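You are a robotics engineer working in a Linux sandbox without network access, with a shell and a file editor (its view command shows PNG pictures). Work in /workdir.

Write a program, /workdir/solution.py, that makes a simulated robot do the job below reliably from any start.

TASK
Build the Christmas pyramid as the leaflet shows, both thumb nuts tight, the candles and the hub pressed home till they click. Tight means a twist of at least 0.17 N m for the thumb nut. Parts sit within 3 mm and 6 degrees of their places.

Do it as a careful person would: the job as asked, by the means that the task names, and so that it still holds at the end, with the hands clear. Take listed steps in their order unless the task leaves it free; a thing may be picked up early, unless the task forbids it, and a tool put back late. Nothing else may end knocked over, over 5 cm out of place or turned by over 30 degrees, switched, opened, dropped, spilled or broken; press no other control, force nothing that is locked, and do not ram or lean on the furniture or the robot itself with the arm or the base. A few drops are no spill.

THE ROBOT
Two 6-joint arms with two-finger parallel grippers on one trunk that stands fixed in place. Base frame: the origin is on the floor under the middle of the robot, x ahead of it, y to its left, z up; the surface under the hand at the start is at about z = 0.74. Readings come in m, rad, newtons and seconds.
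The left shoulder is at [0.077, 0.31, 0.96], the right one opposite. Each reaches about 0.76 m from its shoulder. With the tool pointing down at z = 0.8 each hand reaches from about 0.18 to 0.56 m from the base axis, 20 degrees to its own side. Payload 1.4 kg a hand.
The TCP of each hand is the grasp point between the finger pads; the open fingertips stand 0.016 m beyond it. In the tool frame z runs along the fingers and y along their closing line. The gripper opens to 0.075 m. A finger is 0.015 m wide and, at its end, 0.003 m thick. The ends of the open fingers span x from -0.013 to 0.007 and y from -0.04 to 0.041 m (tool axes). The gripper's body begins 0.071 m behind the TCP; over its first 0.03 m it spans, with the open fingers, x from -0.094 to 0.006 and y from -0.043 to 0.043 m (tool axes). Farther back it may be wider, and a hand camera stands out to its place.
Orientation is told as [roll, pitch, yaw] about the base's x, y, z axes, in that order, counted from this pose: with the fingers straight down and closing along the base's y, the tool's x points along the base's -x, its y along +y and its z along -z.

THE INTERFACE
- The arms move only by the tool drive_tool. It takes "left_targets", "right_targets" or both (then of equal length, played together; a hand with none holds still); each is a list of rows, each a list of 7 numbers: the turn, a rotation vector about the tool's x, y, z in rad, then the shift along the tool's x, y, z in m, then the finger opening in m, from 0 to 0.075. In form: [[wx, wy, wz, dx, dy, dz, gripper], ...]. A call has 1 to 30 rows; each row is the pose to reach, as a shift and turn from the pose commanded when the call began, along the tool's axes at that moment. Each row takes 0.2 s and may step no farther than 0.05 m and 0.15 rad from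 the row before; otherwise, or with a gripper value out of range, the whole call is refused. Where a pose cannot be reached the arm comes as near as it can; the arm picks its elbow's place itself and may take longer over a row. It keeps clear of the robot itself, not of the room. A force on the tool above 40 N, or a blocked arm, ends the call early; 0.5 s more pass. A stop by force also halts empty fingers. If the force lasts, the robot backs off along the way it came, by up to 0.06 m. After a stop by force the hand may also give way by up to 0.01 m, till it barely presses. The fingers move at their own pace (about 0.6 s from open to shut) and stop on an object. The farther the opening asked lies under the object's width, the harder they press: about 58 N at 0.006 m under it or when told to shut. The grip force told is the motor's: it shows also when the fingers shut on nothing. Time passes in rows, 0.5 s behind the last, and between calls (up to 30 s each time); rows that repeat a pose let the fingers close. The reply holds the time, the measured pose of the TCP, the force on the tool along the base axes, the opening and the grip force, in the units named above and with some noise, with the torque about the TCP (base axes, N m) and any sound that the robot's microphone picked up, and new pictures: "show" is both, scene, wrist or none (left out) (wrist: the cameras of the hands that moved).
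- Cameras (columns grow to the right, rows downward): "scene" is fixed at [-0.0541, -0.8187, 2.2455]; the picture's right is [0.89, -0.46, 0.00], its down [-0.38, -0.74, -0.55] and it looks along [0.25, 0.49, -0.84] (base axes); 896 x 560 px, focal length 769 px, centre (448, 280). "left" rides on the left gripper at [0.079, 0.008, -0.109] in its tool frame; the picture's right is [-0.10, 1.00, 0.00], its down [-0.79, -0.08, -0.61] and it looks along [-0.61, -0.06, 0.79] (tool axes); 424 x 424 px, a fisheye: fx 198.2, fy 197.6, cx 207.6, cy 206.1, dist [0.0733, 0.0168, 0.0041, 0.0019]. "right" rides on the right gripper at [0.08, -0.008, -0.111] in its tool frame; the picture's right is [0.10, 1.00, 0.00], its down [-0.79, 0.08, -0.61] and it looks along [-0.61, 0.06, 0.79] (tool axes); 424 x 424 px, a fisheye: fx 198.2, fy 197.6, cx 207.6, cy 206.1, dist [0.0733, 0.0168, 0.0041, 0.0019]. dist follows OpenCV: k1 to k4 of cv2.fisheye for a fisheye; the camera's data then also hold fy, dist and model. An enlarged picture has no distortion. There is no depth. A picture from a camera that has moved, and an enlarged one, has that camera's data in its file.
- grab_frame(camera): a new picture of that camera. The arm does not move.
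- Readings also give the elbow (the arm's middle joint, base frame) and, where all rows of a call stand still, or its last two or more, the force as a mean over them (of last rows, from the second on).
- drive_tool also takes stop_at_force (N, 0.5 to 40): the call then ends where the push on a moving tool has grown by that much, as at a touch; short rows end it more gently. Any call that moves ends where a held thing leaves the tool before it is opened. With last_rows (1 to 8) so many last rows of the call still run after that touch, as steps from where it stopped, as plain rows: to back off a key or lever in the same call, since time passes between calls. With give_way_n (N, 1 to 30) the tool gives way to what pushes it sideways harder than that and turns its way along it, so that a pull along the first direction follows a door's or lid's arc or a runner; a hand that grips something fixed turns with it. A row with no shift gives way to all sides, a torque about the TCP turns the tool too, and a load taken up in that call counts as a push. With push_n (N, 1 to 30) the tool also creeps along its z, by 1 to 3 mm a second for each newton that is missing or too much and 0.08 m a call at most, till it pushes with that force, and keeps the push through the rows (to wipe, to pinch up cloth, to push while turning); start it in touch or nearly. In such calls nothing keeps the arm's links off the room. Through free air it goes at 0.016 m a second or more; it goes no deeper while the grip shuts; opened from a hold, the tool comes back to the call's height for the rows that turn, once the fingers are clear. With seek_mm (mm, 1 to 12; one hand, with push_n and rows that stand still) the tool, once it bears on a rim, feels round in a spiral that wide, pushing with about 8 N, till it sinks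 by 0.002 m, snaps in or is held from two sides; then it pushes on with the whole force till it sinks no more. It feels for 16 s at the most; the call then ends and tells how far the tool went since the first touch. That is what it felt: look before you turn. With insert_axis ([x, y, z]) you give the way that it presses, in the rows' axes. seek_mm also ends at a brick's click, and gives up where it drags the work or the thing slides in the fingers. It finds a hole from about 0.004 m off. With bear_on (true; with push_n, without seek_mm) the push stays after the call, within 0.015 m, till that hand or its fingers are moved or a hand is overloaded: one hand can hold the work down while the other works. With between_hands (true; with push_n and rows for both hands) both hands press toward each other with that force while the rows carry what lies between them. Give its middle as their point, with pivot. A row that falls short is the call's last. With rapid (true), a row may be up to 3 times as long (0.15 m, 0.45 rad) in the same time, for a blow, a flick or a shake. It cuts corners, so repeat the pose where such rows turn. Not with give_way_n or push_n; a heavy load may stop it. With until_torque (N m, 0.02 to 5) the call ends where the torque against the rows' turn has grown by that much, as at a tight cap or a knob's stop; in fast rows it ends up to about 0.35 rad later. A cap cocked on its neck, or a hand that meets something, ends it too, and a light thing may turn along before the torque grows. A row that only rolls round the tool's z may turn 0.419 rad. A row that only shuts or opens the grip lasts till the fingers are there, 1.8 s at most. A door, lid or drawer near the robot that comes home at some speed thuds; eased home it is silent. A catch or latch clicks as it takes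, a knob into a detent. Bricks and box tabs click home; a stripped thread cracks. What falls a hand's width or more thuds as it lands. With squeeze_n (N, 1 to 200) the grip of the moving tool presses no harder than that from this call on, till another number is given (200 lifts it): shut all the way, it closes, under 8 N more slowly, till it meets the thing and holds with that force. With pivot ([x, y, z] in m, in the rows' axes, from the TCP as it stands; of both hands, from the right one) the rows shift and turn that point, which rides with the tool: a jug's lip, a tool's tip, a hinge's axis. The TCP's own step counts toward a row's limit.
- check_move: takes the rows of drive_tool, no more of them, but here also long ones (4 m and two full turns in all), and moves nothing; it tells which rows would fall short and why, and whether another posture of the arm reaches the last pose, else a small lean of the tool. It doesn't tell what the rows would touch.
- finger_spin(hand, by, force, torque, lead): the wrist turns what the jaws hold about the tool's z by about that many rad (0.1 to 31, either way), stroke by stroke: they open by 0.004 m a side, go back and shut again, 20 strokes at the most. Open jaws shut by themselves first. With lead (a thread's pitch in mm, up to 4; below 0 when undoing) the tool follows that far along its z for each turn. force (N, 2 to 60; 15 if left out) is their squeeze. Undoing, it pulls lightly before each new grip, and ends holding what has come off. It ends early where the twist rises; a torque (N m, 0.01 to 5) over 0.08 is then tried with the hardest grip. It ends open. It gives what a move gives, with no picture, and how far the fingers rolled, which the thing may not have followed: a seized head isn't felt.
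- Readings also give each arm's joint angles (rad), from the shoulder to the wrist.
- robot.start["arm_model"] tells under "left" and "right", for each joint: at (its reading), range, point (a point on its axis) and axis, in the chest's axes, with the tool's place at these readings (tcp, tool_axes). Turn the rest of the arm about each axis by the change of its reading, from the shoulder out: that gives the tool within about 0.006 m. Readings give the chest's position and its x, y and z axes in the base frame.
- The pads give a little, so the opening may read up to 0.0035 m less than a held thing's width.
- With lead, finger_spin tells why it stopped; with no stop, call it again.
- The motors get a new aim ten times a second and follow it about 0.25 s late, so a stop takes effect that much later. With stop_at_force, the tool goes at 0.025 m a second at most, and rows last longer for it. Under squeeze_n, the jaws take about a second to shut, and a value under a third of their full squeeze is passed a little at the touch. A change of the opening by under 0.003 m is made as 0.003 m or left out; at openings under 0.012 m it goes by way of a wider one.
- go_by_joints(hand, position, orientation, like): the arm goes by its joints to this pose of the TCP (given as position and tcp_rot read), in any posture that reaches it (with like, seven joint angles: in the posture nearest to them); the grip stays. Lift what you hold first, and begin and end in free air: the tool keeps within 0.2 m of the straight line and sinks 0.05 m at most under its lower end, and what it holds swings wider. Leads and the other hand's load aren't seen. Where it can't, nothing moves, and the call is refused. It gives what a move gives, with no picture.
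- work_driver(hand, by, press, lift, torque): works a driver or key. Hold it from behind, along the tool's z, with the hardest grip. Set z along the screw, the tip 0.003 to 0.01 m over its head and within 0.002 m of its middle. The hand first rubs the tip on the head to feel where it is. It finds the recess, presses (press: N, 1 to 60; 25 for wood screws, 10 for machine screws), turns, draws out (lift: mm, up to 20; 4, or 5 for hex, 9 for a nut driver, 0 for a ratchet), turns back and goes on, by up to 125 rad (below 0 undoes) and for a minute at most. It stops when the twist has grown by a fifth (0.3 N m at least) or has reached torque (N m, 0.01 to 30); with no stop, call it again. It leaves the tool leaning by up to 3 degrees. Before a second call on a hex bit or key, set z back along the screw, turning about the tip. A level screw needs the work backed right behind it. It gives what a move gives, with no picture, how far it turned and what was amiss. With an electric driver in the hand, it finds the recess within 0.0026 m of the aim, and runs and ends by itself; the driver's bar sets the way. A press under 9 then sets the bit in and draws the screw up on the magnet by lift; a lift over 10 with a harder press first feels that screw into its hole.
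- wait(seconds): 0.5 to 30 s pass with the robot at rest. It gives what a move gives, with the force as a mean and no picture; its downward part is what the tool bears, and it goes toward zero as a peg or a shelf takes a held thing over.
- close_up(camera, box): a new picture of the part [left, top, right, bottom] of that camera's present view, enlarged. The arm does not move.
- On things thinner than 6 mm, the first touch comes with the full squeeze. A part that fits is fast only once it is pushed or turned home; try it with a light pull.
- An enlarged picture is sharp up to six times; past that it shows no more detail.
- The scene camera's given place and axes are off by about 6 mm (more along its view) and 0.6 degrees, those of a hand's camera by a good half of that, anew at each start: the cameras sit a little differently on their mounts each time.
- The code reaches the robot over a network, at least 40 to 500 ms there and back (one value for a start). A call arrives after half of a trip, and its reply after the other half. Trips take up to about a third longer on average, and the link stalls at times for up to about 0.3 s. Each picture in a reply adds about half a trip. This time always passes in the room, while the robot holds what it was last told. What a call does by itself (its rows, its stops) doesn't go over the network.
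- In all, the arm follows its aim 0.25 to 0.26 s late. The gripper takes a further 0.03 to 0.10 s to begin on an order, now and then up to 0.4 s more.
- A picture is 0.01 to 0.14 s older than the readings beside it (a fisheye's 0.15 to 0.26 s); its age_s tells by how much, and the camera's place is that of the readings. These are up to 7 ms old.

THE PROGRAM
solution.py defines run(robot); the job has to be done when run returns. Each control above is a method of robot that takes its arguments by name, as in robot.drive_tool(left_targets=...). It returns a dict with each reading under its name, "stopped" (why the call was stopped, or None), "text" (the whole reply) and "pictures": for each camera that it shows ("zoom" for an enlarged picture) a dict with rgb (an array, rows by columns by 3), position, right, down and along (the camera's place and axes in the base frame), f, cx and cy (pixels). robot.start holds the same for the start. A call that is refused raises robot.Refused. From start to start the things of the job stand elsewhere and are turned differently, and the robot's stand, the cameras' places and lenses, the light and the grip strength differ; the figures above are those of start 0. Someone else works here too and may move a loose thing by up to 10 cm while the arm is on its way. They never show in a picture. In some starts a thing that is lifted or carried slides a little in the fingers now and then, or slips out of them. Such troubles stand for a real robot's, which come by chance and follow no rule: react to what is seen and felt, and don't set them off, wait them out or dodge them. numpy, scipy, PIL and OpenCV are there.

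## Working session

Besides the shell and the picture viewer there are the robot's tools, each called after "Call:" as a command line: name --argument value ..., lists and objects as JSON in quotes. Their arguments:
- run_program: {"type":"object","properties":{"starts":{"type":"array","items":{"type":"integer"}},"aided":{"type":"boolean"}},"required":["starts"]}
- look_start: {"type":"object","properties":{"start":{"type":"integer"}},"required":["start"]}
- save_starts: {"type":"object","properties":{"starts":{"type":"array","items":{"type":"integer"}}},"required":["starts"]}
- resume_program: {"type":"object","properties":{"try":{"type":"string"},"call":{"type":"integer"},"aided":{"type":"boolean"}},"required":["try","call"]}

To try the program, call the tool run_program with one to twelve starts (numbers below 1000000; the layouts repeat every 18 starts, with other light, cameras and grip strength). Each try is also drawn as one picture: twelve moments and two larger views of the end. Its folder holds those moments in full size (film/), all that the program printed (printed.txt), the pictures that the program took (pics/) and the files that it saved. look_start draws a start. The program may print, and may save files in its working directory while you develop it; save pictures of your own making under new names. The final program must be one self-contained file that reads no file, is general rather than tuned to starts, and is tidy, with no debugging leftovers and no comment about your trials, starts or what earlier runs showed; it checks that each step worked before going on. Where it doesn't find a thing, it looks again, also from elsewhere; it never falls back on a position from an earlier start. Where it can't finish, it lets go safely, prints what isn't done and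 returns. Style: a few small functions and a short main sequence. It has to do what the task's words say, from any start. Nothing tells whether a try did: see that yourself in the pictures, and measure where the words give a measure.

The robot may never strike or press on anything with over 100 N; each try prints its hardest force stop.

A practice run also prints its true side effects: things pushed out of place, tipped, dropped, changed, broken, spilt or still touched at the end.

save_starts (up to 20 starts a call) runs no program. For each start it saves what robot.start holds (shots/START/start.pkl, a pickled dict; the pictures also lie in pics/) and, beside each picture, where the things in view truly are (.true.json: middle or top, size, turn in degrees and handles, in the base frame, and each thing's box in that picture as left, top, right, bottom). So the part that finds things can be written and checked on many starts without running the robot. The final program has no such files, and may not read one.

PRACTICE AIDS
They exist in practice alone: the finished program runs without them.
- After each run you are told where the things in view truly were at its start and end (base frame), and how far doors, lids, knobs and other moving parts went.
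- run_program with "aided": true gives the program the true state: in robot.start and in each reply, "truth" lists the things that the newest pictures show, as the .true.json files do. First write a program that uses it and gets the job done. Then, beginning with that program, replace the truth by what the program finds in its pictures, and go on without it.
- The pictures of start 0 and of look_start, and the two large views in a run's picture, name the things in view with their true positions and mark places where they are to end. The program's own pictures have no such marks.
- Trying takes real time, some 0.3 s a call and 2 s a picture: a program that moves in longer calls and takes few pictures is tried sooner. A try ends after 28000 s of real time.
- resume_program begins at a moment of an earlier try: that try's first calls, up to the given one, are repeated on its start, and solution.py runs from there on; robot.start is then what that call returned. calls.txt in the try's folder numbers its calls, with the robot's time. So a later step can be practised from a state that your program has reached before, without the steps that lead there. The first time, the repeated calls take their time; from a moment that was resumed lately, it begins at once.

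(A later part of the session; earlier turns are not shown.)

```bash
cd /workdir/dev; diff old42/p10_work.py p10_work.py; diff old42/p13_main.py p13_main.py; cat p13_main.py; cat p10_work.py
```

```text
162c162
<     for stray in STRAYS @ np.array([np.cross(across, Z), across]) * MM:
---
>     for peck, stray in enumerate(STRAYS @ np.array([np.cross(across, Z), across]) * MM):
165a166,167
>         if part.kind == 'nut' and peck > 0 and sunk() > 1:
>             return   # once on its thread, a nut does not come up again
150a151
>             world.base.fitted &= stride(world.base.pose, world.spot.pose, 0.06, 0.6) < 1


# ---------------------------------------------------------------- the job

def leaflet_steps(world):
    def at(*place):
        return shift(np.array(place) * MM)

    base, turntable, hub = world.base, world.all('turntable')[0], world.all('hub')[0]
    return [Step(world, 'base', world.spot, [at(0, 0, 0)], 0),
            Step(world, 'turntable', base, [at(0, 0, 18)], 10),
            Step(world, 'candle', base, [at(x, 0, 18.5) for x in (62, -62)], 10.2),
            Step(world, 'column', base, [at(0, y, 58.6) for y in (62, -62)], 108.4),
            Step(world, 'bar', base, [at(0, 0, 106.6) @ turn(Z * pi / 2)], 22.4, spindle=turntable),
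            Step(world, 'nut', base, [at(0, y, 117.6) for y in (62, -62)], 6.4),
            Step(world, 'hub', turntable, [at(0, 0, 122)], 12),
            Step(world, 'vane', hub, [spin @ at(19, 0, 17.6) for spin in SPINS[::4]], 11)]


def add_part(world, step, part):
    """Takes a loose part to a free seat, from hand to hand if it lies the wrong way."""
    if part.kind == 'nut':
        inspect(world, part)
    arm, grasp = plan_vane(world, part, step) if part.kind == 'vane' else plan_pick(world, part, step)
    pick(world, arm, part, grasp, step)
    for _ in range(5):
        cost, goal = put_cost(Room(world, arm), step, as_held(arm))
        dev_log('put cost', cost)  #DEV
        if cost < np.inf:
            return put(world, arm, step, goal)
        hand_over(world, arm, step)
        arm = arm.twin
    raise Trouble(f'no grasp brings the {part.kind} to its place')


def advance(world, step):
    """Does the next piece of a step. Right after a setback another part comes first."""
    slack = [part for part in step.parts if part.fitted and not part.fast and part.kind == 'nut']
    loose = sorted([part for part in step.parts if part.known and not part.fitted], key=lambda part: (
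        part.kind == 'vane' and part.pose[2, 2] > 0, norm(part.middle - world.base.middle)))
    if not world.base.known or not slack + loose:
        raise Trouble(f'a {step.kind if world.base.known else "base"} is not found')
    if step.kind == 'base':
        bring_base(world, step)
    elif slack:
        screw_on(world, slack[0])
    else:
        step.skip += 1
        add_part(world, step, loose[(step.skip - 1) % len(loose)])
        step.skip = 0


def free_spots(world, arm):
    """Level places in easy reach and far from other things; a vane's blade hardly shows on a board."""
    spots = np.mgrid[0.25:0.6:0.02, -0.56:0.57:0.02, 0:1].reshape(3, -1).T
    spots[:, 2] = world.floor(spots)
    uneven = np.any([world.floor(spots + 0.045 * way) != spots[:, 2] for way in BALL], axis=0)
    things = np.vstack([part.cloud[:, :2] for part in world.known() if part is not arm.held and part.kind != 'board'])
    room = np.minimum(cKDTree(things).query(spots[:, :2])[0], world.inside(spots) - 0.03).clip(None, 0.08)
    reach = norm((spots - arm.linkage.shoulder)[:, :2], axis=1)
    cost = uneven + 0.2 * np.abs(reach - 0.36) + 0.3 * np.maximum(np.abs(spots[:, 1]), 0.34) - room
    return spots[np.argsort(cost + 0.06 * (arm.held.kind == 'vane') * (spots[:, 2] > TABLE))[:8]]


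def set_down(world, arm):
    """Lays the held part on a free spot: upright if the arm can, else with its top towards the robot."""
    part, room, spots = arm.held, Room(world, arm), free_spots(world, arm)
    for attitude, limit in (inv(part.local), 1), (arm.pose, 0.1), (arm.pose, 1), (frame(DOWN), 1):
        cloud = apply(attitude @ part.local, part.shape.cloud)
        foot = shift(-np.r_[cloud[:, :2].mean(0), cloud[:, 2].min() - MM])
        poses = np.array([shift(spot) @ spin @ foot @ attitude for spot in spots for spin in SPINS])
        poses = poses[(poses @ part.local)[:, :2, 2] @ unit((spots[0] - arm.linkage.shoulder)[:2]) <= limit]
        k = easiest(room, poses, arm.grasp.ajar, arm.grasp.clear, 0.04)[1]
        if k is not None:
            dev_log('SET DOWN', part.kind, limit, (poses[k] @ part.local)[:3].T.ravel())  #DEV
            travel(world, arm, raised(poses[k], 0.04))
            arm.slide(poses[k], pace=6 * MM, free=False)
            return let_go(arm)
    raise Trouble(f'there is no place to lay the {part.kind} down')


def find_in_hand(world, arm):
    """Looks how far the held part has slid down between the fingers."""
    def lower(drop):
        part.local = inv(arm.pose) @ raised(part.pose, -drop)
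        part.unsettle(0.7)

    def match(drop):
        with world.belief.on_trial():
            lower(drop)
            return Fit(world, part, view).share - 2 * drop

    part, view = arm.held, arm.shoot()
    dev_log('IN HAND', np.array([match(drop) for drop in np.arange(0, 0.07, 0.005)]))  #DEV
    lower(max(np.arange(0, 0.07, 0.005), key=match))
    world.see(view, [part])


def clear_hands(world, step):
    """Frees both hands, lays down what they still hold and parks them."""
    for arm in world.arms:
        if arm.held and arm.held.fast:
            leave(world, arm, step)
        if arm.held and not pinches(arm):
            arm.held.forget()
            arm.held = None
        if arm.grasp and not arm.held:
            let_go(arm)
    for arm in world.arms:
        if arm.held:
            find_in_hand(world, arm)
            lift(arm, step)
            set_down(world, arm)
    for arm in sorted(world.arms, key=lambda arm: -arm.pose[2, 3]):
        park(world, arm)


def review(world, steps, step):
    """Frees the hands, looks all round and tells whether everything is done."""
    if DEV.pop('skip', 0): return False  #DEV
    clear_hands(world, step)
    take_stock(world, step)
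    for each in steps[1:]:
        for part in each.parts:
            if part.known and not part.fitted:
                each.judge(part)
    dev_save(world, 'stock')  #DEV
    return all(each.done for each in steps)


def run(robot):
    robot = Counter(robot)  #DEV
    world = World(robot)
    if 'RESUME' in globals(): world = dev_load(RESUME, robot)  #DEV
    steps = leaflet_steps(world)
    step = steps[0]
    while step.tries < 7 + len(step.parts):
        if step.tries > 4: break  #DEV
        try:
            if review(world, steps, step):
                break
            for step in steps:
                while not step.done:
                    advance(world, step)
                    dev_save(world, step.kind)  #DEV
        except Exception as trouble:
            print(f'Setback: {trouble}.')
            dev_log('TROUBLE', trouble, '' if isinstance(trouble, (Trouble, robot.Refused)) else __import__('traceback').format_exc())  #DEV
            for arm in world.arms:
                arm.mishaps += [arm.pose] * bool(arm.grasp)
            world.base.fitted &= stride(world.base.pose, world.spot.pose, 0.06, 0.6) < 1
        step.tries += 1
    with suppress(Trouble, robot.Refused):
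        clear_hands(world, step)
    undone = [step.kind for step in steps if not step.done]
    print('Not done: ' + ', '.join(undone) if undone else 'The pyramid is built.')


# ---------------------------------------------------------------- picking and putting

# How far (mm) beside the mark a part is aimed at each try: along the fingers' faces, and across them.
STRAYS = [(0, 0), (0, 0), (1.5, 0), (-1.5, 0), (3, 0), (-3, 0), (0, 1.5), (0, -1.5),
          *product((0.8, -0.8, 2.3, -2.3), (0.8, -0.8))]


class Step:
    """A step of the leaflet: the seats of one kind of part on its host, and how deep their holes are (mm)."""

    def __init__(self, world, kind, host, seats, depth, spindle=None):
        self.parts, self.kind, self.host, self.seats = world.all(kind), kind, host, seats
        self.depth, self.spindle, self.tries, self.skip = depth * MM, spindle, 0, 0
        self.rise = self.depth + (0.044 if spindle else 0.016)
        self.poses = np.array([seat @ symmetry for seat in seats for symmetry in SYMMETRIES[kind]])

    @property
    def done(self):
        return all(part.fitted and (part.fast or self.kind != 'nut') for part in self.parts)

    def goals(self):
        """Every pose on the host that the next part may take."""
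        taken = [part.local[:3, 3] for part in self.parts if part.fitted]
        return np.array([pose for pose in self.poses if all(norm(pose[:3, 3] - place) > 9 * MM for place in taken)])

    def judge(self, part):
        """Notes whether a part sits in a seat. Where a click is due, that alone tells."""
        local = inv(self.host.pose) @ part.pose
        goal = min(self.poses, key=lambda pose: stride(pose, local, 0.01, 0.2))
        x, y, z = (local - goal)[:3, 3] / MM
        sits = np.hypot(x, y) < 8 and -9 < z < 5 and norm(rotvec(inv(goal) @ local)) < 0.22
        part.fitted = part.fast or (sits and self.kind not in CLICKING)
        if np.hypot(x, y) < 30: dev_log('JUDGE', part.kind, dev_fmt(inv(goal) @ local), part.fitted)  #DEV
        part.attach(self.host if part.fitted else None)
        if part.fitted:
            doubt = spread((1.2, 1.2, 2 if self.kind in ('vane', 'bar') else 90), (0.5, 0.5, 0.5 + part.turned))
            part.tie(self.host.pose @ goal, doubt, self.host)


def sees(world, arm, part):
    """Takes an enlarged picture of a part and of the work near it; tells what was found in it."""
    near = norm((part.middle - world.base.middle)[:2]) < 0.12
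    parts = [other for other in world.parts if near and other.fitted and other is not part] + [part]
    points = np.vstack([other.cloud[::7] for other in parts])
    return world.see(arm.shoot(points[norm(points - part.middle, axis=1) < part.shape.radius + 0.06]), parts)


def look(world, arm, part):
    found = sees(world, arm, part)
    if part not in found and not (part.fitted and found):
        raise Trouble(f'the {part.kind} is not seen where it should be')


def inspect(world, part):
    """Looks at a nut or a vane closely from two sides, since from afar it looks much the same either way up."""
    arm, views = world.nearer_arm(part), []
    park(world, arm.twin)
    heading, room = bearing(part.middle - arm.linkage.shoulder), Room(world, arm)
    for eye, side in zip(world.eyes, (-1, 1)):
        poses = [backed(tool_pose(part.middle, 0, pitch, heading) @ turn(Z * side * spin), distance)
                 for pitch, spin, distance in product(radians(range(-60, 16, 15)), (1.0, 1.4), (0.06, 0.08))]
        k = easiest(room, poses, 0.075, 0.015, 0)[1]
        if k is not None:
            travel(world, arm, poses[k], 0.075, rest=2)
            views += station(arm, eye, [arm.box_round(np.vstack(part.cloud[::20, None] + 0.012 * BALL))])
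    if part.kind == 'vane':
        guesses = [part.pose, part.pose @ turn(pi * X, 0.01 * Z)]
    else:
        guesses = [turn(swing(part.pose[:3, 2], way), part.middle) @ part.pose for way in BALL]
    if views:
        accept(world, views, part, *best_match(world, views, part, guesses))
    for view in views: dev_views(world, view, [part], [part])  #DEV
    if not part.known:
        raise Trouble(f'the {part.kind} is not where it was')


def settle_in_pads(part, grasp):
    """Where a part comes to lie in the tool's frame when the pads close on it."""
    pinch = apply(part.local @ grasp.pose, (0.016 - grasp.depth) * Z)
    if part.kind in ('vane', 'bar'):
        straighten = swing((part.local @ grasp.pose)[:3, 1], Y)
    else:
        axis = part.local[:3, 2]
        straighten = swing(axis, axis * (1, 0, 1)) if abs(axis[1]) < 0.4 else 0 * axis
    part.local = shift(-pinch[1] * Y) @ turn(straighten, pinch) @ part.local
    part.loosen(spread((1, 1, 1.5), (0.5, 0.3, 0.5)), part.parent.pose @ shift(pinch))


def reach_round(world, arm, part, grasp):
    """Brings the open fingers round a part, by sight."""
    travel(world, arm, backed(part.pose @ grasp.pose, grasp.clear), grasp.wide)
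    arm.grasp = grasp
    for distance in (0.014, 0):
        look(world, arm, part)
        goal = backed(part.pose @ grasp.pose, distance)
        arm.slide(goal, pace=7 * MM)
        if norm((arm.pose - goal)[:3, 3]) > 0.015:
            raise Trouble(f'the {arm.name} hand does not get to the {part.kind}')
    dev_log('grasp error', dev_fmt(inv(part.pose @ grasp.pose) @ arm.pose))  #DEV


def pinches(arm, force=40):
    """Shuts the fingers and tells whether they hold something of the right width."""
    arm.grip(0, squeeze_n=force)
    return max(arm.grasp.width - 4.5 * MM, MM) < arm.width < arm.grasp.width + 2.5 * MM


def close_on(world, arm, part, grasp):
    reach_round(world, arm, part, grasp)
    if not pinches(arm):
        raise Trouble(f'the {part.kind} is not in the fingers')


def take(arm, part):
    part.attach(arm.hand)
    settle_in_pads(part, arm.grasp)
    arm.held = part


def lift(arm, step):
    """Raises the held part till it is clear of the hole or the pin that it may be on."""
    offsets = (step.host.pose @ step.seats - arm.held.pose)[:, :3, 3]
    heights = offsets[norm(offsets[:, :2], axis=1) < 0.012, 2] + step.rise
    arm.slide(raised(arm.pose, max([0.03, *heights])), pace=7 * MM)


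def pick(world, arm, part, grasp, step):
    park(world, arm.twin)
    close_on(world, arm, part, grasp)
    take(arm, part)
    lift(arm, step)
    look(world, arm, part)
    dev_log('in hand', dev_fmt(part.local @ grasp.pose))  #DEV


def let_go(arm, parent=None):
    """Opens the fingers and backs the hand away."""
    if arm.held:
        arm.held.attach(parent)
    arm.held = None
    arm.grip(max(arm.grasp.ajar, arm.opening))
    arm.slide(backed(arm.pose, arm.grasp.clear), pace=8 * MM)
    arm.grasp = None


def as_held(arm):
    return arm.grasp.at(inv(arm.held.local))


def pecks(world, arm, step, goal, body, point):
    """Lowers the held part lightly on a hole, aiming anew by sight; pauses whenever the part seems to have gone in."""
    def over(height):
        place = apply(body.pose, point) + stray + height * MM * Z
        return frame((step.host.pose @ goal)[:3, :3], place) @ inv(part.local)

    def sunk():
        return (apply(body.pose, point)[2] - part.pose[2, 3]) / MM

    part, across = arm.held, unit(arm.pose[:3, 1] * (1, 1, 0))
    for peck, stray in enumerate(STRAYS @ np.array([np.cross(across, Z), across]) * MM):
        arm.slide(over(5), pace=5 * MM, free=False)
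        look(world, arm, part)
        dev_log('hover', (part.pose[:3, 3] - apply(body.pose, point)) * 1000)  #DEV
        if part.kind == 'nut' and peck > 0 and sunk() > 1:
            return   # once on its thread, a nut does not come up again
        arm.slide(over(2.5), over(-8), pace=2.6 * MM, free=False)
        dev_log('PECK', part.kind, '%.1f' % (norm(stray) * 1000), (part.pose[:3, 3] - apply(body.pose, point)) * 1000)  #DEV
        if 1 < sunk() < 5:
            arm.bear(3)
            look(world, arm, part)
            dev_log('  nudged', (part.pose[:3, 3] - apply(body.pose, point)) * 1000)  #DEV
        if sunk() > 4:
            yield
    raise Trouble(f'the {part.kind} does not go in')


def goes_down(world, arm, step, goal):
    """Lowers the held part to its seat by stages; tells whether it has followed or is stuck near the mouth."""
    def height():
        return (part.pose - step.host.pose @ goal)[2, 3]

    part = arm.held
    for stage in (0.088, 0.012, -0.002):
        if height() > max(stage + 3 * MM, MM):
            arm.slide(raised(step.host.pose @ goal @ inv(part.local), stage), pace=6 * MM, free=False)
            look(world, arm, part)
            dev_log('lowered', dev_fmt(inv(step.host.pose @ goal) @ part.pose))  #DEV
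            if height() > max(stage + 6.5 * MM, step.depth - 0.02) and part.kind not in CLICKING:
                dev_log('STUCK')  #DEV
                return False
    return True


def press_home(world, arm):
    part = arm.held
    for force in PRESSES:
        if not part.fast:
            arm.bear(force)
            arm.bear(0)
            look(world, arm, part)
            dev_log('pressed', force, part.fast)  #DEV
    if not part.fast:
        raise Trouble(f'the {part.kind} does not click')


def leave(world, arm, step):
    """Lets go of a part in its seat and looks whether it sits there."""
    part = arm.held
    part.fitted, part.turned = True, 0
    let_go(arm, step.host)
    part.loosen(spread(1, (0.5, 0.5, 1)))
    seen = part in sees(world, arm, part)
    step.judge(part)
    dev_log('LEFT', part.kind, seen, part.fast)  #DEV
    if not (part.fast or (seen and part.fitted)):
        raise Trouble(f'the {part.kind} is not seen in its seat')


def put(world, arm, step, goal):
    part = arm.held
    dev_log('put', part.kind, (step.host.pose @ goal @ inv(part.local))[:3, :3].T.ravel())  #DEV
    travel(world, arm, raised(step.host.pose @ goal @ inv(part.local), step.rise))
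    look(world, arm, part)
    if step.spindle:
        next(pecks(world, arm, step, goal, step.spindle, 0.139 * Z))
    for _ in pecks(world, arm, step, goal, step.host, goal[:3, 3] + step.depth * Z):
        if goes_down(world, arm, step, goal):
            break
    if part.kind in CLICKING:
        press_home(world, arm)
    leave(world, arm, step)


def clear_spot(world):
    """A free place on the table where each hand can get straight over the rod on its side."""
    base = world.base
    spots = np.array(list(product(np.arange(0.33, 0.56, 0.004), np.arange(-0.12, 0.12, 0.004))))
    spots = spots[world.inside(spots) > 0.09]
    others = [part for part in world.known() if part is not base]
    ways = np.linspace(spots, base.middle[:2], 6)[:-2]
    room = cKDTree(np.vstack([part.cloud[:, :2] for part in others])).query(ways)[0].min(0)
    elbow_room = cKDTree([part.middle[:2] for part in others]).query(spots)[0]
    reach = norm(np.abs(spots) - (0.06, -0.238), axis=1)
    cost = (np.maximum(reach, 0.4) + 0.1 * norm(spots - (0.36, -0.02), axis=1)
            + 0.3 * np.maximum(0.18 - elbow_room, 0) + 9 * np.maximum(0.088 - room, 0))
    return shift((*spots[cost.argmin()], TABLE))


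def bring_base(world, step):
    """Slides the base by a candle cup to where both hands can work on it."""
    base = world.base
    spot = world.spot.local = world.spot.local if base.load else clear_spot(world)
    for _ in range(3 * (step.tries < 5)):
        if stride(base.pose, spot, 0.012, 0.12) > 1 + 2 * bool(base.load):
            arm, grasp = plan_pick(world, base, step)
            park(world, arm.twin)
            close_on(world, arm, base, grasp)
            way = np.array([blend(base.pose, spot, share) for share in (0, 0.25, 0.5, 0.75, 1)])
            arm.slide(*raised(way @ inv(base.pose) @ arm.pose, MM), pace=8 * MM, free=False)
            base.put(spot, spread((0.05, 0.05, 8), (6, 6, 0.1)))
            let_go(arm)
            look(world, arm, base)
            dev_log('BASE', dev_fmt(inv(spot) @ base.pose), base.pose[:3, 3] * 1000)  #DEV
    base.fitted = True
```

```bash
cd /workdir/dev; cat p09_plan.py; cat p11_regrasp.py; cat p12_nuts.py
```

```text
# ---------------------------------------------------------------- grasps

SPINS = [turn(Z * k * pi / 12) for k in range(24)]
FLIPS = [np.eye(4), turn(Z * pi), turn(X * pi), turn(Y * pi)]
SYMMETRIES = dict(base=FLIPS[:1], turntable=SPINS, candle=SPINS, nut=SPINS, hub=SPINS, vane=FLIPS[:1], bar=FLIPS,
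                  column=[flip @ spin for flip in FLIPS[::2] for spin in SPINS])

# Where each part may be pinched: x and z on it, how far the fingertips pass that point, its width there and a cost.
# The pads close along its y, unless angles in degrees follow, which turn the pinch about its x and z.
PINCHES = dict(base=[(62, 25, 5, 22, 0), (-62, 25, 5, 22, 0)],
               turntable=[(0, 82, 14, 6, 0), (0, 122, 9, 6, 0.5)],
               candle=[(0, 38, 11, 11.8, 0), (0, 38, 3.5, 11.8, 0.3), (0, 12, 3.5, 11.8, 1),
                       (0, 38, 1, 11.8, 2), (0, 12, 1, 11.8, 2.5)],
               column=[(0, 36, 11, 20, 0), (0, 36, 6, 20, 0.2), (0, 0, 6, 18, 0.6), (0, 36, 3, 20, 2)],
               bar=[(0, 0, 2.5, 24, 0), (0, 0, 1, 24, 0.2), (31, 0, 2.5, 24, 0.4), (50, 0, 2, 24, 0.8),
                    *[(x, 0, -0.5, 24, 2) for x in (0, 31, 62)], (31, 0, 3, 10, 2, 90, 0)],
               nut=[(0, 13, 5, 24.6, 0), (0, 13, 2.5, 24.6, 0.4)],
               hub=[(0, 29, 9, 14, 0), (0, 32, 8, 14, 0.15), (0, 35, 5, 14, 0.4), (0, 9, 5, 54, 0.7)],
               vane=[(8, 9, 5.5, 8.8, 0), (8, 11, 3.5, 8.8, 0.3), (8, 13, 2.5, 8.8, 0.7), (24, 10, 3.5, 8.8, 1),
                     (24, 5, 3, 8.8, 1), (8, 5, 3, 8.8, 1.2), (0, -7, 3.5, 5.8, 1), (0, -9, 2, 5.8, 2, 0, 90),
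                     (66, 12, -4, 3, 2, 120, 0), (18, 8, 4.5, 16, 2.5, 90, 0),
                     *[(18, 8, 5, 18, 6, roll, 0) for roll in (50, 65, 115, 130)]])
CLEAR = dict(base=30, turntable=76, candle=48, column=34, bar=60, nut=34, hub=42, vane=36)
PRESSES = 20, 26, 33


class Grasp:
    """A pose of the tool in a part's frame."""

    def __init__(self, kind, pose, width, depth, cost):
        self.kind, self.pose, self.width, self.depth, self.cost = kind, pose, width, depth, cost
        self.clear = CLEAR[kind] * MM
        self.wide, self.ajar = round(width + 0.011, 4), round(width + 0.008, 4)

    def at(self, pose):
        return Grasp(self.kind, pose, self.width, self.depth, self.cost)


@cache
def grasps(kind):
    """All pinches of a part in which nothing but the pads touches it, the best first."""
    found, yaws = [], dict(vane=(0, 180), base=range(0, 360, 30), bar=(0, 180)).get(kind, (0,))
    hand = np.vstack([finger_shape(1).done().cloud, palm_shape(1).done().cloud])
    tree = cKDTree(hand)
    for (x, z, depth, width, cost, *angles), pitch, yaw in product(PINCHES[kind], radians(range(-180, 180, 15)), yaws):
        pinch = frame(Rotation.from_euler('xz', angles or (0, 0), degrees=True).as_matrix(), (x * MM, 0, z * MM))
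        pose = pinch @ backed(tool_pose(0, 0, pitch, radians(yaw)), (16 - depth) * MM)
        cloud = apply(inv(pose), SHAPES[kind].cloud)
        cloud[:, 1] = np.abs(cloud[:, 1]) - width * MM / 2
        beside = cloud[(cloud[:, 1] > MM) | (cloud[:, 2] < -0.055)]
        if not len(beside) or tree.query(beside, distance_upper_bound=0.01)[0].min() > 2.5 * MM:
            lean = min(abs(pitch), pi - abs(pitch) if angles else pi, 1.2)
            found.append(Grasp(kind, pose, width * MM, depth * MM, cost + lean))
    return sorted(found, key=lambda grasp: grasp.cost)


def rough_grasps(part):
    """Pinches of a nut whichever way it lies, for it is nearly a ball; the deep and square ones hold best."""
    found = []
    for (depth, cost), pitch, yaw in product(((6.5, 9), (4, 50)), (-35, -40, -45, -52), range(-50, 51, 10)):
        pose = inv(part.pose) @ backed(tool_pose(part.middle, 0, *radians((pitch, yaw))), (16 - depth) * MM)
        found.append(Grasp('nut', pose, 0.0265, depth * MM, cost + 2 * abs(sin(2 * np.arccos(pose[2, 1])))))
    return found if part.kind == 'nut' else []


def easiest(room, poses, opening, clear, rise, suits=np.any):
    """Of some tool poses, the cost and number of the best one that the hand can back away from and rise from."""
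    poses = np.array(poses)
    ways = np.array([poses, raised(poses, rise), backed(poses, 0.015), backed(poses, clear)])
    costs = np.max([room.arm.awkwardness(way) for way in ways], axis=0) + room.arm.misgiving(poses)
    costs[(poses[:, 2, :3] @ room.arm.skin(opening)[::5].T).min(1) + poses[:, 2, 3] < TABLE - MM] = np.inf
    for care, k in product((1, 0.4), np.argsort(costs)[:np.isfinite(costs).sum()]):
        if suits(poses[k]) and all(room.gap(pose, opening, care=care) > 0 for pose in ways[:, k]):
            return costs[k] + 1.3 * (1 - care), k
    return np.inf, None


def pick_cost(room, part, grasp):
    """The cost of taking a part from where it lies, and the grasp turned as suits best."""
    turned = [grasp.at(symmetry @ grasp.pose) for symmetry in SYMMETRIES[part.kind]]
    cost, k = easiest(room, [part.pose @ option.pose for option in turned], grasp.wide, grasp.clear, 0.03)
    return cost, turned[k or 0]


def put_cost(room, step, grasp):
    """The cost of putting a part held so in a seat, and its best pose there on the host."""
    def strong_enough(pose):
        if step.kind in CLICKING:
            return room.arm.can_bear(PRESSES[0], pose, inv(grasp.pose)[:3, 3])
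        return grasp.width > 4 * MM   # a blade would swing between the pads

    goals = step.goals()
    cost, k = easiest(room, step.host.pose @ goals @ grasp.pose, grasp.ajar, grasp.clear, step.rise, strong_enough)
    return cost + grasp.cost, goals[k or 0]


def hand_sweep(arm, grasp):
    """Points that the hand passes as it opens and backs away, in the part's frame."""
    return np.vstack([apply(backed(grasp.pose, distance), arm.skin(opening))
                      for distance, opening in ((0, grasp.width), (0, grasp.wide), (0.012, grasp.wide))])


def relays(giver, held, takers):
    """Those of the other hand's grasps, each with a cost, that leave the giver's fingers room."""
    tree = cKDTree(hand_sweep(giver, held))
    for cost, grasp in takers:
        sweep = hand_sweep(giver.twin, grasp)[::3]
        margin = np.minimum(3 * MM + 0.1 * norm(sweep - grasp.pose[:3, 3], axis=1), 0.015)
        for symmetry in SYMMETRIES[grasp.kind][::2 if len(SYMMETRIES[grasp.kind]) > 4 else 1]:
            if (tree.query(apply(symmetry, sweep), distance_upper_bound=0.016)[0] > margin).all():
                yield cost, grasp.at(symmetry @ grasp.pose)


def rated_grasps(world, arm, part, step):
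    """All of an arm's grasps by how well they serve to put a part in its seat."""
    room = Room(world, arm, [], part)
    costs = [min(put_cost(room, step, grasp)[0], 10 + grasp.cost) for grasp in grasps(part.kind)]
    return sorted(zip(costs, grasps(part.kind)), key=first)


def plan_pick(world, part, step):
    """The arm and grasp for a part: one that also serves to put it in its seat, else one to hand it over with."""
    best, others = (np.inf, None, None), []
    for arm in world.nearer_arm(part), world.nearer_arm(part).twin:
        room, without = Room(world, arm, []), Room(world, arm, [], part)
        for grasp in grasps(part.kind) + rough_grasps(part):
            if grasp.cost < best[0]:
                cost, turned = pick_cost(room, part, grasp)
                if cost + grasp.cost < best[0]:
                    others.append((cost + 0.5 * grasp.cost, arm, turned))
                    best = min(best, (cost + put_cost(without, step, turned)[0], arm, turned), key=first)
    if best[0] > 3.5 and others:
        takers = {arm: rated_grasps(world, arm.twin, part, step) for arm in {option[1] for option in others}}
        best = min([best] + [(cost + 1.5 + next(relays(arm, grasp, takers[arm]), [20])[0], arm, grasp)
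                             for cost, arm, grasp in sorted(others, key=first)[:24]], key=first)
        DEV['relay'] = True  #DEV
    if best[1] is None:
        raise Trouble(f'no hand can take the {part.kind} where it lies')
    dev_log('plan', part.kind, best[1].name, '%.2f' % best[0], dev_fmt(best[2].pose), DEV.pop('relay', ''))  #DEV
    return best[1:]


def meeting_pose(world, giver, grasp):
    """Where the giver may hold its part so that the other hand can take it with a grasp."""
    places = RANDOM.uniform((0.3, -0.2, TABLE + 0.1), (0.5, 0.2, TABLE + 0.33), (30000, 3))
    poses = frames(Rotation.random(len(places), RANDOM).as_rotvec(), places)
    gives, takes = poses @ inv(giver.held.local), poses @ grasp.pose
    costs = 2 * places[:, 2] + sum(np.maximum(arm.awkwardness(tools), arm.awkwardness(backed(tools, grasp.clear)))
                                   for arm, tools in ((giver, gives), (giver.twin, takes)))
    room = Room(world, giver, [])
    for k in np.argsort(costs)[:min(np.isfinite(costs).sum(), 150)]:
        if all(room.gap(backed(gives[k], distance), grasp.wide, True) > 0.008 for distance in (0, grasp.clear)):
            beside = Room(world, giver.twin, [gives[k]], giver.held)
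            if beside.gap(takes[k], grasp.wide) > 0 and beside.gap(backed(takes[k], grasp.clear), grasp.wide) > 0.008:
                dev_log('meeting', '%.2f' % costs[k], places[k], giver.solve(gives[k]), giver.twin.solve(takes[k]))  #DEV
                return gives[k]


# ---------------------------------------------------------------- handing over, turning the rotor

def hand_over(world, giver, step):
    """Passes the held part to the other hand, in a grasp that suits its seat better."""
    part, taker = giver.held, giver.twin
    for _, grasp in islice(relays(giver, as_held(giver), rated_grasps(world, taker, part, step)), 12):
        pose = meeting_pose(world, giver, grasp)
        if pose is not None:
            break
    else:
        raise Trouble(f'the {part.kind} cannot be handed over')
    dev_log('HAND OVER', dev_fmt(grasp.pose))  #DEV
    travel(world, giver, pose)
    look(world, giver, part)
    close_on(world, taker, part, grasp)
    take(taker, part)
    giver.held = None
    let_go(giver)
    look(world, taker, part)
    dev_log('in hand', dev_fmt(part.local @ grasp.pose))  #DEV
    park(world, giver)


def swing_rotor(world, arm, step, angle):
    """Turns the rotor with the fingers forked loosely round one of its vanes."""
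    def turns():
        return np.array([turn(Z * angle * share, step.host.middle) for share in np.linspace(0, 1, 7)])

    turntable, room = step.host.parent, Room(world, arm, [])
    options = [(pick_cost(room, vane, grasp)[0] + grasp.cost + arm.awkwardness(turns() @ vane.pose @ grasp.pose).max(),
                vane, grasp) for vane in step.parts if vane.fitted for grasp in grasps('vane') if grasp.cost < 0.55]
    cost, vane, grasp = min(options, key=first, default=(np.inf, None, None))
    dev_log('SWING', degrees(angle), cost)  #DEV
    if cost == np.inf:
        return False
    park(world, arm.twin)
    reach_round(world, arm, vane, grasp)
    arm.grip(grasp.width + 3.5 * MM)
    arm.slide(*turns()[1:] @ arm.pose, pace=6 * MM)
    turntable.local = turntable.local @ turn(Z * angle)
    turntable.loosen(spread((0, 0, 6), 0))
    let_go(arm)
    look(world, arm, vane)
    return True


def turn_rotor(world, arm, step, point, tolerance):
    """Turns the rotor till a free socket faces a point."""
    for _ in range(8):
        facing = point - step.host.middle
        angle = min([bearing(facing @ (step.host.pose @ goal)[:3, :3]) for goal in step.goals()], key=abs)
        dev_log('rotor', degrees(angle))  #DEV
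        if abs(angle) < tolerance:
            return
        angle = np.sign(angle) * min(abs(angle) - tolerance / 3, radians(60))
        if not any(swing_rotor(world, hand, step, angle * share) for share in (1, 0.5) for hand in (arm, arm.twin)):
            return


def plan_vane(world, vane, step):
    """Plans a vane's pick with a free socket facing the arm or, if blades are then in the way, facing the vane."""
    arm = world.nearer_arm(vane)
    turn_rotor(world, arm, step, arm.linkage.shoulder, radians(33))
    inspect(world, vane)
    with suppress(Trouble):
        return plan_pick(world, vane, step)
    dev_log('UNCOVER')  #DEV
    turn_rotor(world, arm, step, vane.middle, radians(14))
    return plan_pick(world, vane, step)


# ---------------------------------------------------------------- the nuts

# The collar rubs on the bar before the nut is home, so the twist asked for lies well over the task's 0.17 N m.
TWIST = 0.42
SPIN_STEP = 0.065
FREE_RUN = 6.3 * 2 * pi
NUT_FREE = 0.039


def spin_poses(arm, nut):
    """Tool poses straight over a nut, in the order of the longest stroke that the arm can make there."""
    yaws = bearing(nut.middle - arm.linkage.shoulder) + np.arange(2.2, -2.2, -SPIN_STEP)
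    poses = np.array([tool_pose(apply(nut.pose, 0.0245 * Z), yaw=yaw) for yaw in yaws])
    gaps = np.flatnonzero(np.r_[True, arm.awkwardness(poses) == np.inf, True])
    longest = np.diff(gaps).argmax()
    return poses[gaps[longest]:gaps[longest + 1] - 1]


def steady_frame(world, arm, nut):
    """Forks the fingers round the end of the cross bar that is far from a nut, so that the pyramid cannot swing."""
    bar = world.all('bar')[0]
    end = turn(-Z * np.sign(nut.local[1, 3]) * pi / 2)
    room = Room(world, arm, spin_poses(arm.twin, nut)[::6])
    for depth in (0.04, 0.048, 0.055, 0.062):
        forks = [inv(bar.local) @ end @ tool_pose((depth, 0, 0.107), 0, *angles) @ shift(-0.005 * Z)
                 for lean in radians(range(45, 85, 5)) for angles in ((lean, 0), (-lean, pi))]
        k = easiest(room, bar.pose @ forks, 0.048, 0.055, 0)[1]
        if k is not None:
            break
    else:
        raise Trouble('the pyramid cannot be steadied')
    dev_log('hold', depth, (bar.pose @ forks[k])[:3, :3].T.ravel())  #DEV
    park(world, arm.twin)
    reach_round(world, arm, bar, Grasp('bar', forks[k], 0.034, 0, 0))
    arm.grip(0.028)


def grip_nut(world, arm, nut, home):
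    """Grips a nut with the wrist wound back; tells the joints for the stroke that is to follow."""
    nut.loosen(spread(0.1, (0.1, 0.1, 1)))
    world.base.unsettle(0.5)
    look(world, arm, nut)
    poses = spin_poses(arm, nut)
    arm.slide(poses[0], pace=6 * MM, free=False)
    if not pinches(arm, 60):
        raise Trouble('the nut is not in the fingers')
    poses[:, :3, 3] += np.linspace(0 * Z, np.clip(home - nut.middle, -3 * MM, 3 * MM) * (1, 1, 0), len(poses)) - MM * Z
    return arm.solve(poses[1:])


def tighten(world, arm, nut):
    """Turns a nut, in short steps towards the end, till the twist stays well beyond that of its free run."""
    readings, twist, home = [0.08], 0, nut.middle
    for _ in range(24):
        stroke = rest = grip_nut(world, arm, nut, home)
        while len(rest):
            steps, rest = np.split(rest, [1 if twist > 0.2 or nut.turned > FREE_RUN else 12])
            arm.follow(steps[::-2][::-1], free=False)
            nut.turned += SPIN_STEP * len(steps)
            readings.append(arm.torque)
            friction = min(np.median(readings), 0.11)
            if arm.torque - friction > TWIST:
                arm.rest()
            twist = arm.torque - friction
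            dev_log('TW', len(steps), '%.2f %.2f %.2f' % (nut.turned, arm.torque, twist), arm.lead * 1000)  #DEV
            if twist > (TWIST if nut.turned > FREE_RUN else 1.5 * TWIST):
                dev_log('TIGHT', arm.torque, friction, nut.turned)  #DEV
                nut.fast = True
                return
        arm.grip(NUT_FREE)
        arm.follow(stroke[::2][::-1])
    raise Trouble('the nut does not get tight')


def screw_on(world, nut):
    arm, grasp = world.nearer_arm(nut), grasps('nut')[0]
    steady_frame(world, arm.twin, nut)
    travel(world, arm, raised(spin_poses(arm, nut)[0], 0.025), NUT_FREE)
    arm.grasp = grasp
    look(world, arm, nut)
    arm.slide(raised(spin_poses(arm, nut)[0], 0.008), pace=6 * MM)
    tighten(world, arm, nut)
    arm.grip(0)
    let_go(arm.twin)
    let_go(arm)
    world.base.unsettle()
    look(world, arm, nut)
```

```bash
cd /workdir/dev; cat p04_filter.py; cat p07_world.py
```

```text
# ---------------------------------------------------------------- the filter

class Belief:
    """The joint covariance of all bodies' small errors."""

    def __init__(self):
        self.cov, self.bodies = np.zeros((0, 0)), []

    def add(self, body, doubt):
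        self.cov = block_diag(self.cov, np.diag(np.square(doubt)))
        self.bodies.append(body)
        return slice(len(self.cov) - len(doubt), len(self.cov))

    def estimates(self):
        return [body.local for body in self.bodies]

    def step(self, estimates, change):
        for body, local in zip(self.bodies, estimates):
            body.local = body.stepped(local, change[body.slot])

    @contextmanager
    def on_trial(self):
        """What is learned within is dropped again."""
        estimates, cov = self.estimates(), self.cov.copy()
        yield
        self.step(estimates, np.zeros(len(cov)))
        self.cov = cov

    def absorb(self, estimates, link, information, pull):
        """Takes in a measurement of link @ errors that is given by its normal equations."""
        shared = self.cov @ link.T
        gain = shared @ inv(np.eye(len(link)) + information @ link @ shared)
        self.step(estimates, gain @ pull)
        self.cov -= gain @ information @ shared.T
        self.cov = (self.cov + self.cov.T) / 2


class Body:
    """Something with an uncertain pose in the frame of its parent, or of the room."""

    def __init__(self, belief, local, doubt, parent=None):
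        self.belief, self.local, self.parent = belief, local, parent
        self.slot = belief.add(self, doubt)

    @property
    def pose(self):
        return self.parent.pose @ self.local if self.parent else self.local

    def stepped(self, local, change):
        return local @ frame(rotation(change[:3]), change[3:])

    def twist(self):
        """How each error in the belief moves this body."""
        twist = self.parent.twist() if self.parent else np.zeros((6, len(self.belief.cov)))
        twist[:, self.slot] += adjoint(self.pose)
        return twist

    def link(self, other):
        """How each error moves this body against another one, in its own axes."""
        return adjoint(inv(self.pose)) @ (self.twist() - (other.twist() if other else 0))

    def loosen(self, doubt, about=None):
        axes = np.eye(6) if about is None else adjoint(inv(self.pose) @ about)
        self.belief.cov[self.slot, self.slot] += axes @ np.diag(np.square(doubt)) @ axes.T

    def fade(self, share):
        self.belief.cov[self.slot] *= share
        self.belief.cov[:, self.slot] *= share

    def put(self, local, doubt, parent=None):
        self.local, self.parent = local, parent
        self.fade(0)
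        self.loosen(doubt)

    def attach(self, parent):
        change = np.eye(len(self.belief.cov))
        change[self.slot] = self.link(parent)
        self.belief.cov = change @ self.belief.cov @ change.T
        self.local, self.parent = inv(parent.pose) @ self.pose if parent else self.pose, parent

    def tie(self, pose, doubt, other=None):
        """Takes in that the body is at this pose, as far as the doubt in its own axes allows."""
        weight = np.diag(doubt ** -2.0)
        self.belief.absorb(self.belief.estimates(), self.link(other), weight, weight @ twist_of(inv(self.pose) @ pose))


class Part(Body):
    """It is known once it is found, fitted while it sits in its seat, and fast once it has clicked or is tight."""

    def __init__(self, belief, kind, shape=None):
        super().__init__(belief, np.eye(4), np.zeros(6))
        self.kind, self.shape, self.turned = kind, shape or SHAPES[kind], 0
        self.known = self.fitted = self.fast = False

    @property
    def load(self):
        return [body for body in self.belief.bodies if body.parent is self]

    @property
    def middle(self):
        return apply(self.pose, self.shape.middle)

    @property
    def cloud(self):
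        return apply(self.pose, self.shape.cloud)

    def surrounds(self, point):
        offset = apply(inv(self.pose), point) - self.shape.middle
        return (np.abs(offset) < np.ptp(self.shape.cloud, axis=0) / 2 + 4 * MM).all()

    def forget(self):
        self.put(self.pose, np.zeros(6))
        self.known = self.fitted = False

    def unsettle(self, scale=1):
        """Allows for the ways in which the part may have moved unseen."""
        if self.kind in ('base', 'board', 'leaflet') and not self.parent:
            self.loosen(scale * spread((0.1, 0.1, 5), (5, 5, 0.1)))
        elif self.fitted:
            self.loosen(spread((1, 1, 12 * scale if self.kind == 'turntable' else 1), (0.3, 0.3, 1)))
            self.parent.unsettle(scale)
        elif self.parent:
            self.loosen(scale * spread((2, 7, 2), (3, 0.7, 4)), self.parent.pose)
        else:
            self.loosen(scale * spread(5, (4, 4, 2)), shift(self.middle))

    @property
    def solid(self):
        return self.shape, self.pose


# ---------------------------------------------------------------- the world

GOOD_FIT = 0.55

# Where the left hand looks from, the right one opposite: x, y, z, and roll, pitch, yaw in degrees.
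SURVEY = np.array([[0.30, 0.27, 0.99, 0, 0, 0], [0.38, 0.22, 0.98, 0, -5, 65], [0.44, 0.26, 0.99, 0, -12, 0],
                   [0.50, 0.26, 0.98, 10, -12, -75], [0.39, 0.08, 0.98, 0, -12, -20], [0.33, 0.25, 0.98, 0, 0, -70]])
TILES = None, [78, 56, 208, 186], [208, 56, 338, 186]


class World:
    def __init__(self, robot):
        self.robot, self.belief = robot, Belief()
        self.arms = self.left, self.right = [Arm(robot, self.belief, name) for name in ('left', 'right')]
        self.left.twin, self.right.twin = self.right, self.left
        self.parts = [Part(self.belief, kind) for kind, count in KIT.items() for _ in range(count)]
        self.base, self.rim = self.all('base')[0], None
        self.spot, *self.eyes = [Body(self.belief, np.eye(4), np.zeros(6)) for _ in range(1 + 2 * len(SURVEY))]

    def all(self, kind):
        return [part for part in self.parts if part.kind == kind]

    def missing(self, kind):
        return [part for part in self.all(kind) if not part.known]

    def known(self):
        return [part for part in self.parts if part.known]

    def solids(self, view):
        """All that may hide things in a view; in an older view the hand has been masked out instead."""
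        hands = self.left.solids() + self.right.solids() if view.camera.parent else []
        return [part.solid for part in self.known()] + hands

    def nearer_arm(self, part):
        return self.left if part.middle[1] > self.base.middle[1] else self.right

    def inside(self, points):
        """How far points lie inside the table's edge."""
        return -(points[..., :2] @ self.rim[:, :2].T + self.rim[:, 2]).max(-1)

    def floor(self, points):
        """The height of the table or the board under each point."""
        over = [(np.abs(apply(inv(board.pose), points)[:, :2]) < (0.14, 0.105)).all(1) for board in self.all('board')]
        return np.where(np.any(over, axis=0), BOARD_TOP, TABLE)

    def sunk(self, kind, pose):
        """How deep each point of a loose part would lie in the table or a board, but for those that go in holes."""
        cloud = SHAPES[kind].cloud
        points = apply(pose, cloud[cloud[:, 2] > -0.5 * MM] if kind == 'vane' else cloud)
        return (self.floor(points) - points[:, 2]) * (kind in ('bar', 'nut', 'hub', 'vane') or abs(pose[2, 2]) < 0.9)

    def track(self, view, part):
        """Fits a part as if it had stayed and, where that is poor, as if it had moved; keeps a good fit."""
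        fit, cov = Fit(self, part, view), self.belief.cov.copy()
        for scale, good in ((1, 0.8), (3, GOOD_FIT)):
            if part.kind != 'finger' and fit.share < good and fit.expected > 20:
                kept, self.belief.cov = self.belief.cov, cov.copy()
                part.unsettle(scale)
                loose = Fit(self, part, view)
                if (loose.share > max(fit.share + 0.05 + 4 / fit.expected, GOOD_FIT + 0.03 * scale)
                        and loose.count > 0.6 * fit.expected):
                    fit = loose
                    DEV['fits'].append(f'MOVED{scale}')  #DEV
                else:
                    self.belief.cov = kept
        dev_fit(self, fit)  #DEV
        if fit.share > GOOD_FIT:
            fit.keep()
        return fit.share > GOOD_FIT - 0.1 * (part in (self.left.held, self.right.held))

    def see(self, view, parts):
        """Fits parts to a view, one after the other; tells which of them were found there."""
        found = [part for part in parts if self.track(view, part)]
        dev_views(self, view, parts, found)  #DEV
        return found


class Room:
    """What one arm must keep clear of, as things stand now."""

    def __init__(self, world, arm, other_poses=None, but=None):
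        self.arm, self.floor, self.skins, other = arm, world.floor, {}, arm.twin
        clouds = [part.cloud for part in world.known() if part not in (arm.held, but)]
        clouds += [other.obstacle(pose) for pose in ([other.pose] if other_poses is None else other_poses)]
        self.tree = cKDTree(np.vstack(clouds), balanced_tree=False)
        self.load = apply(arm.held.local, arm.held.shape.cloud[::3]) if arm.held else None

    def distances(self, points):
        nearest = self.tree.query(points, distance_upper_bound=0.025)[0]
        return np.min([nearest, points[:, 2] - self.floor(points) + MM, points[:, 0] - 0.11], axis=0).clip(None, 0.025)

    def gap(self, pose, opening, loaded=False, care=1):
        """The arm's least distance from things beyond a margin, which grows away from the fingertips."""
        if opening not in self.skins:
            skin = self.arm.skin(opening)
            self.skins[opening] = skin, np.clip(0.07 * norm(skin * (1, 0, 1) - 0.016 * Z, axis=1) + 2 * MM, 0, 0.011)
        skin, margin = self.skins[opening]
        gaps = [self.distances(apply(pose, skin)) - care * margin,
                self.arm.trunk_gap(self.arm.motors_at(pose), opening) - care * 0.011,
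                self.tree.query(self.arm.balls(self.arm.solve(pose)), distance_upper_bound=0.08)[0] - 0.05]
        if loaded and self.load is not None:
            gaps.append(self.distances(apply(pose, self.load)) - 3 * MM)
        return min(gap.min() for gap in gaps)

    def passable(self, corners, opening, end_gaps):
        """Whether a way by the joints is free; more room is asked for away from its ends."""
        corners = np.array(corners)
        way = np.vstack([np.linspace(a, b, int(np.abs(b - a) @ (25, 25, 20, 14, 12, 7)) + 3)[1:]
                         for a, b in zip(corners, corners[1:])])[:-1]
        for joints in way[RANDOM.permutation(len(way))]:
            wanted = min(0.012, *(gap - MM + 0.02 * norm(joints - end) for gap, end in zip(end_gaps, corners[[0, -1]])))
            if self.gap(self.arm.pose_at(joints), opening, True) < wanted:
                return False
        return True


def get_clear(room, arm):
    """Takes a hand that is all but touching something a little way to where it has most room."""
    def ease(pose):
        gaps = [room.gap(blend(arm.pose, pose, share), arm.width, True) for share in (0.25, 0.6, 1)]
        return sum(gaps) - 2 * MM * min(arm.awkwardness(pose), 5)

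    if room.gap(arm.pose, arm.width, True) < 0:
        dev_log('GET CLEAR', arm.name, room.gap(arm.pose, arm.width, True))  #DEV
        arm.slide(max([shift(0.02 * way) @ arm.pose for way in BALL], key=ease), pace=6 * MM, free=False)


def detours(arm, pose):
    """Postures to pass on the way to a pose: none, then ever higher ones, then ones that back off from the ends."""
    yield np.zeros((0, 6))
    for height in range(1, 7):
        yield arm.solve(np.array([arm.pose, pose])) + 0.12 * height * LIFT
    for size in np.linspace(0.3, 1.3, 150):
        ends = [backed(end, size * RANDOM.uniform(0, 0.1)) for end in (arm.pose, pose)]
        away, near = [arm.solve(shift(size * RANDOM.normal(0.05 * Z, 0.035)) @ end) for end in ends]
        yield [away, *([away, near] + RANDOM.uniform(0, 0.7) * LIFT + RANDOM.normal(0, 0.12 * size, (2, 6))), near]


def travel(world, arm, pose, opening=None, rest=1):
    """Takes the hand to a pose by a free way, with its fingers going to an opening."""
    room, opening = Room(world, arm), arm.opening if opening is None else opening
    if opening < arm.opening - 0.02:
        arm.grip(opening)
    get_clear(room, arm)
    if not arm.sure:
        arm.pin_aim()
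    widest = max(arm.width, opening)
    end_gaps = [min(room.gap(at, widest, True), 4 * MM) for at in (arm.pose, pose)]
    if end_gaps[1] < -0.01:
        raise Trouble(f'the {arm.name} hand has no room where it is to go')
    attempt = -1  #DEV
    for vias in detours(arm, pose):
        attempt += 1  #DEV
        corners = [*np.clip(vias, JOINT_LOW + 0.08, JOINT_HIGH - 0.08), arm.solve(pose)]
        if room.passable([arm.joints, *corners], widest, end_gaps):
            dev_log('travel', arm.name, attempt, np.array(end_gaps) * 1000)  #DEV
            arm.opening = opening
            return arm.sweep(corners, rest=rest)
    raise Trouble(f'the {arm.name} hand has no free way')


def park(world, arm):
    pose = tool_pose((0.26, 0.42 * arm.side, 0.99), yaw=0.5 * arm.side)
    if norm(arm.pose[:3, 3] - pose[:3, 3]) > 0.03:
        travel(world, arm, pose)
```

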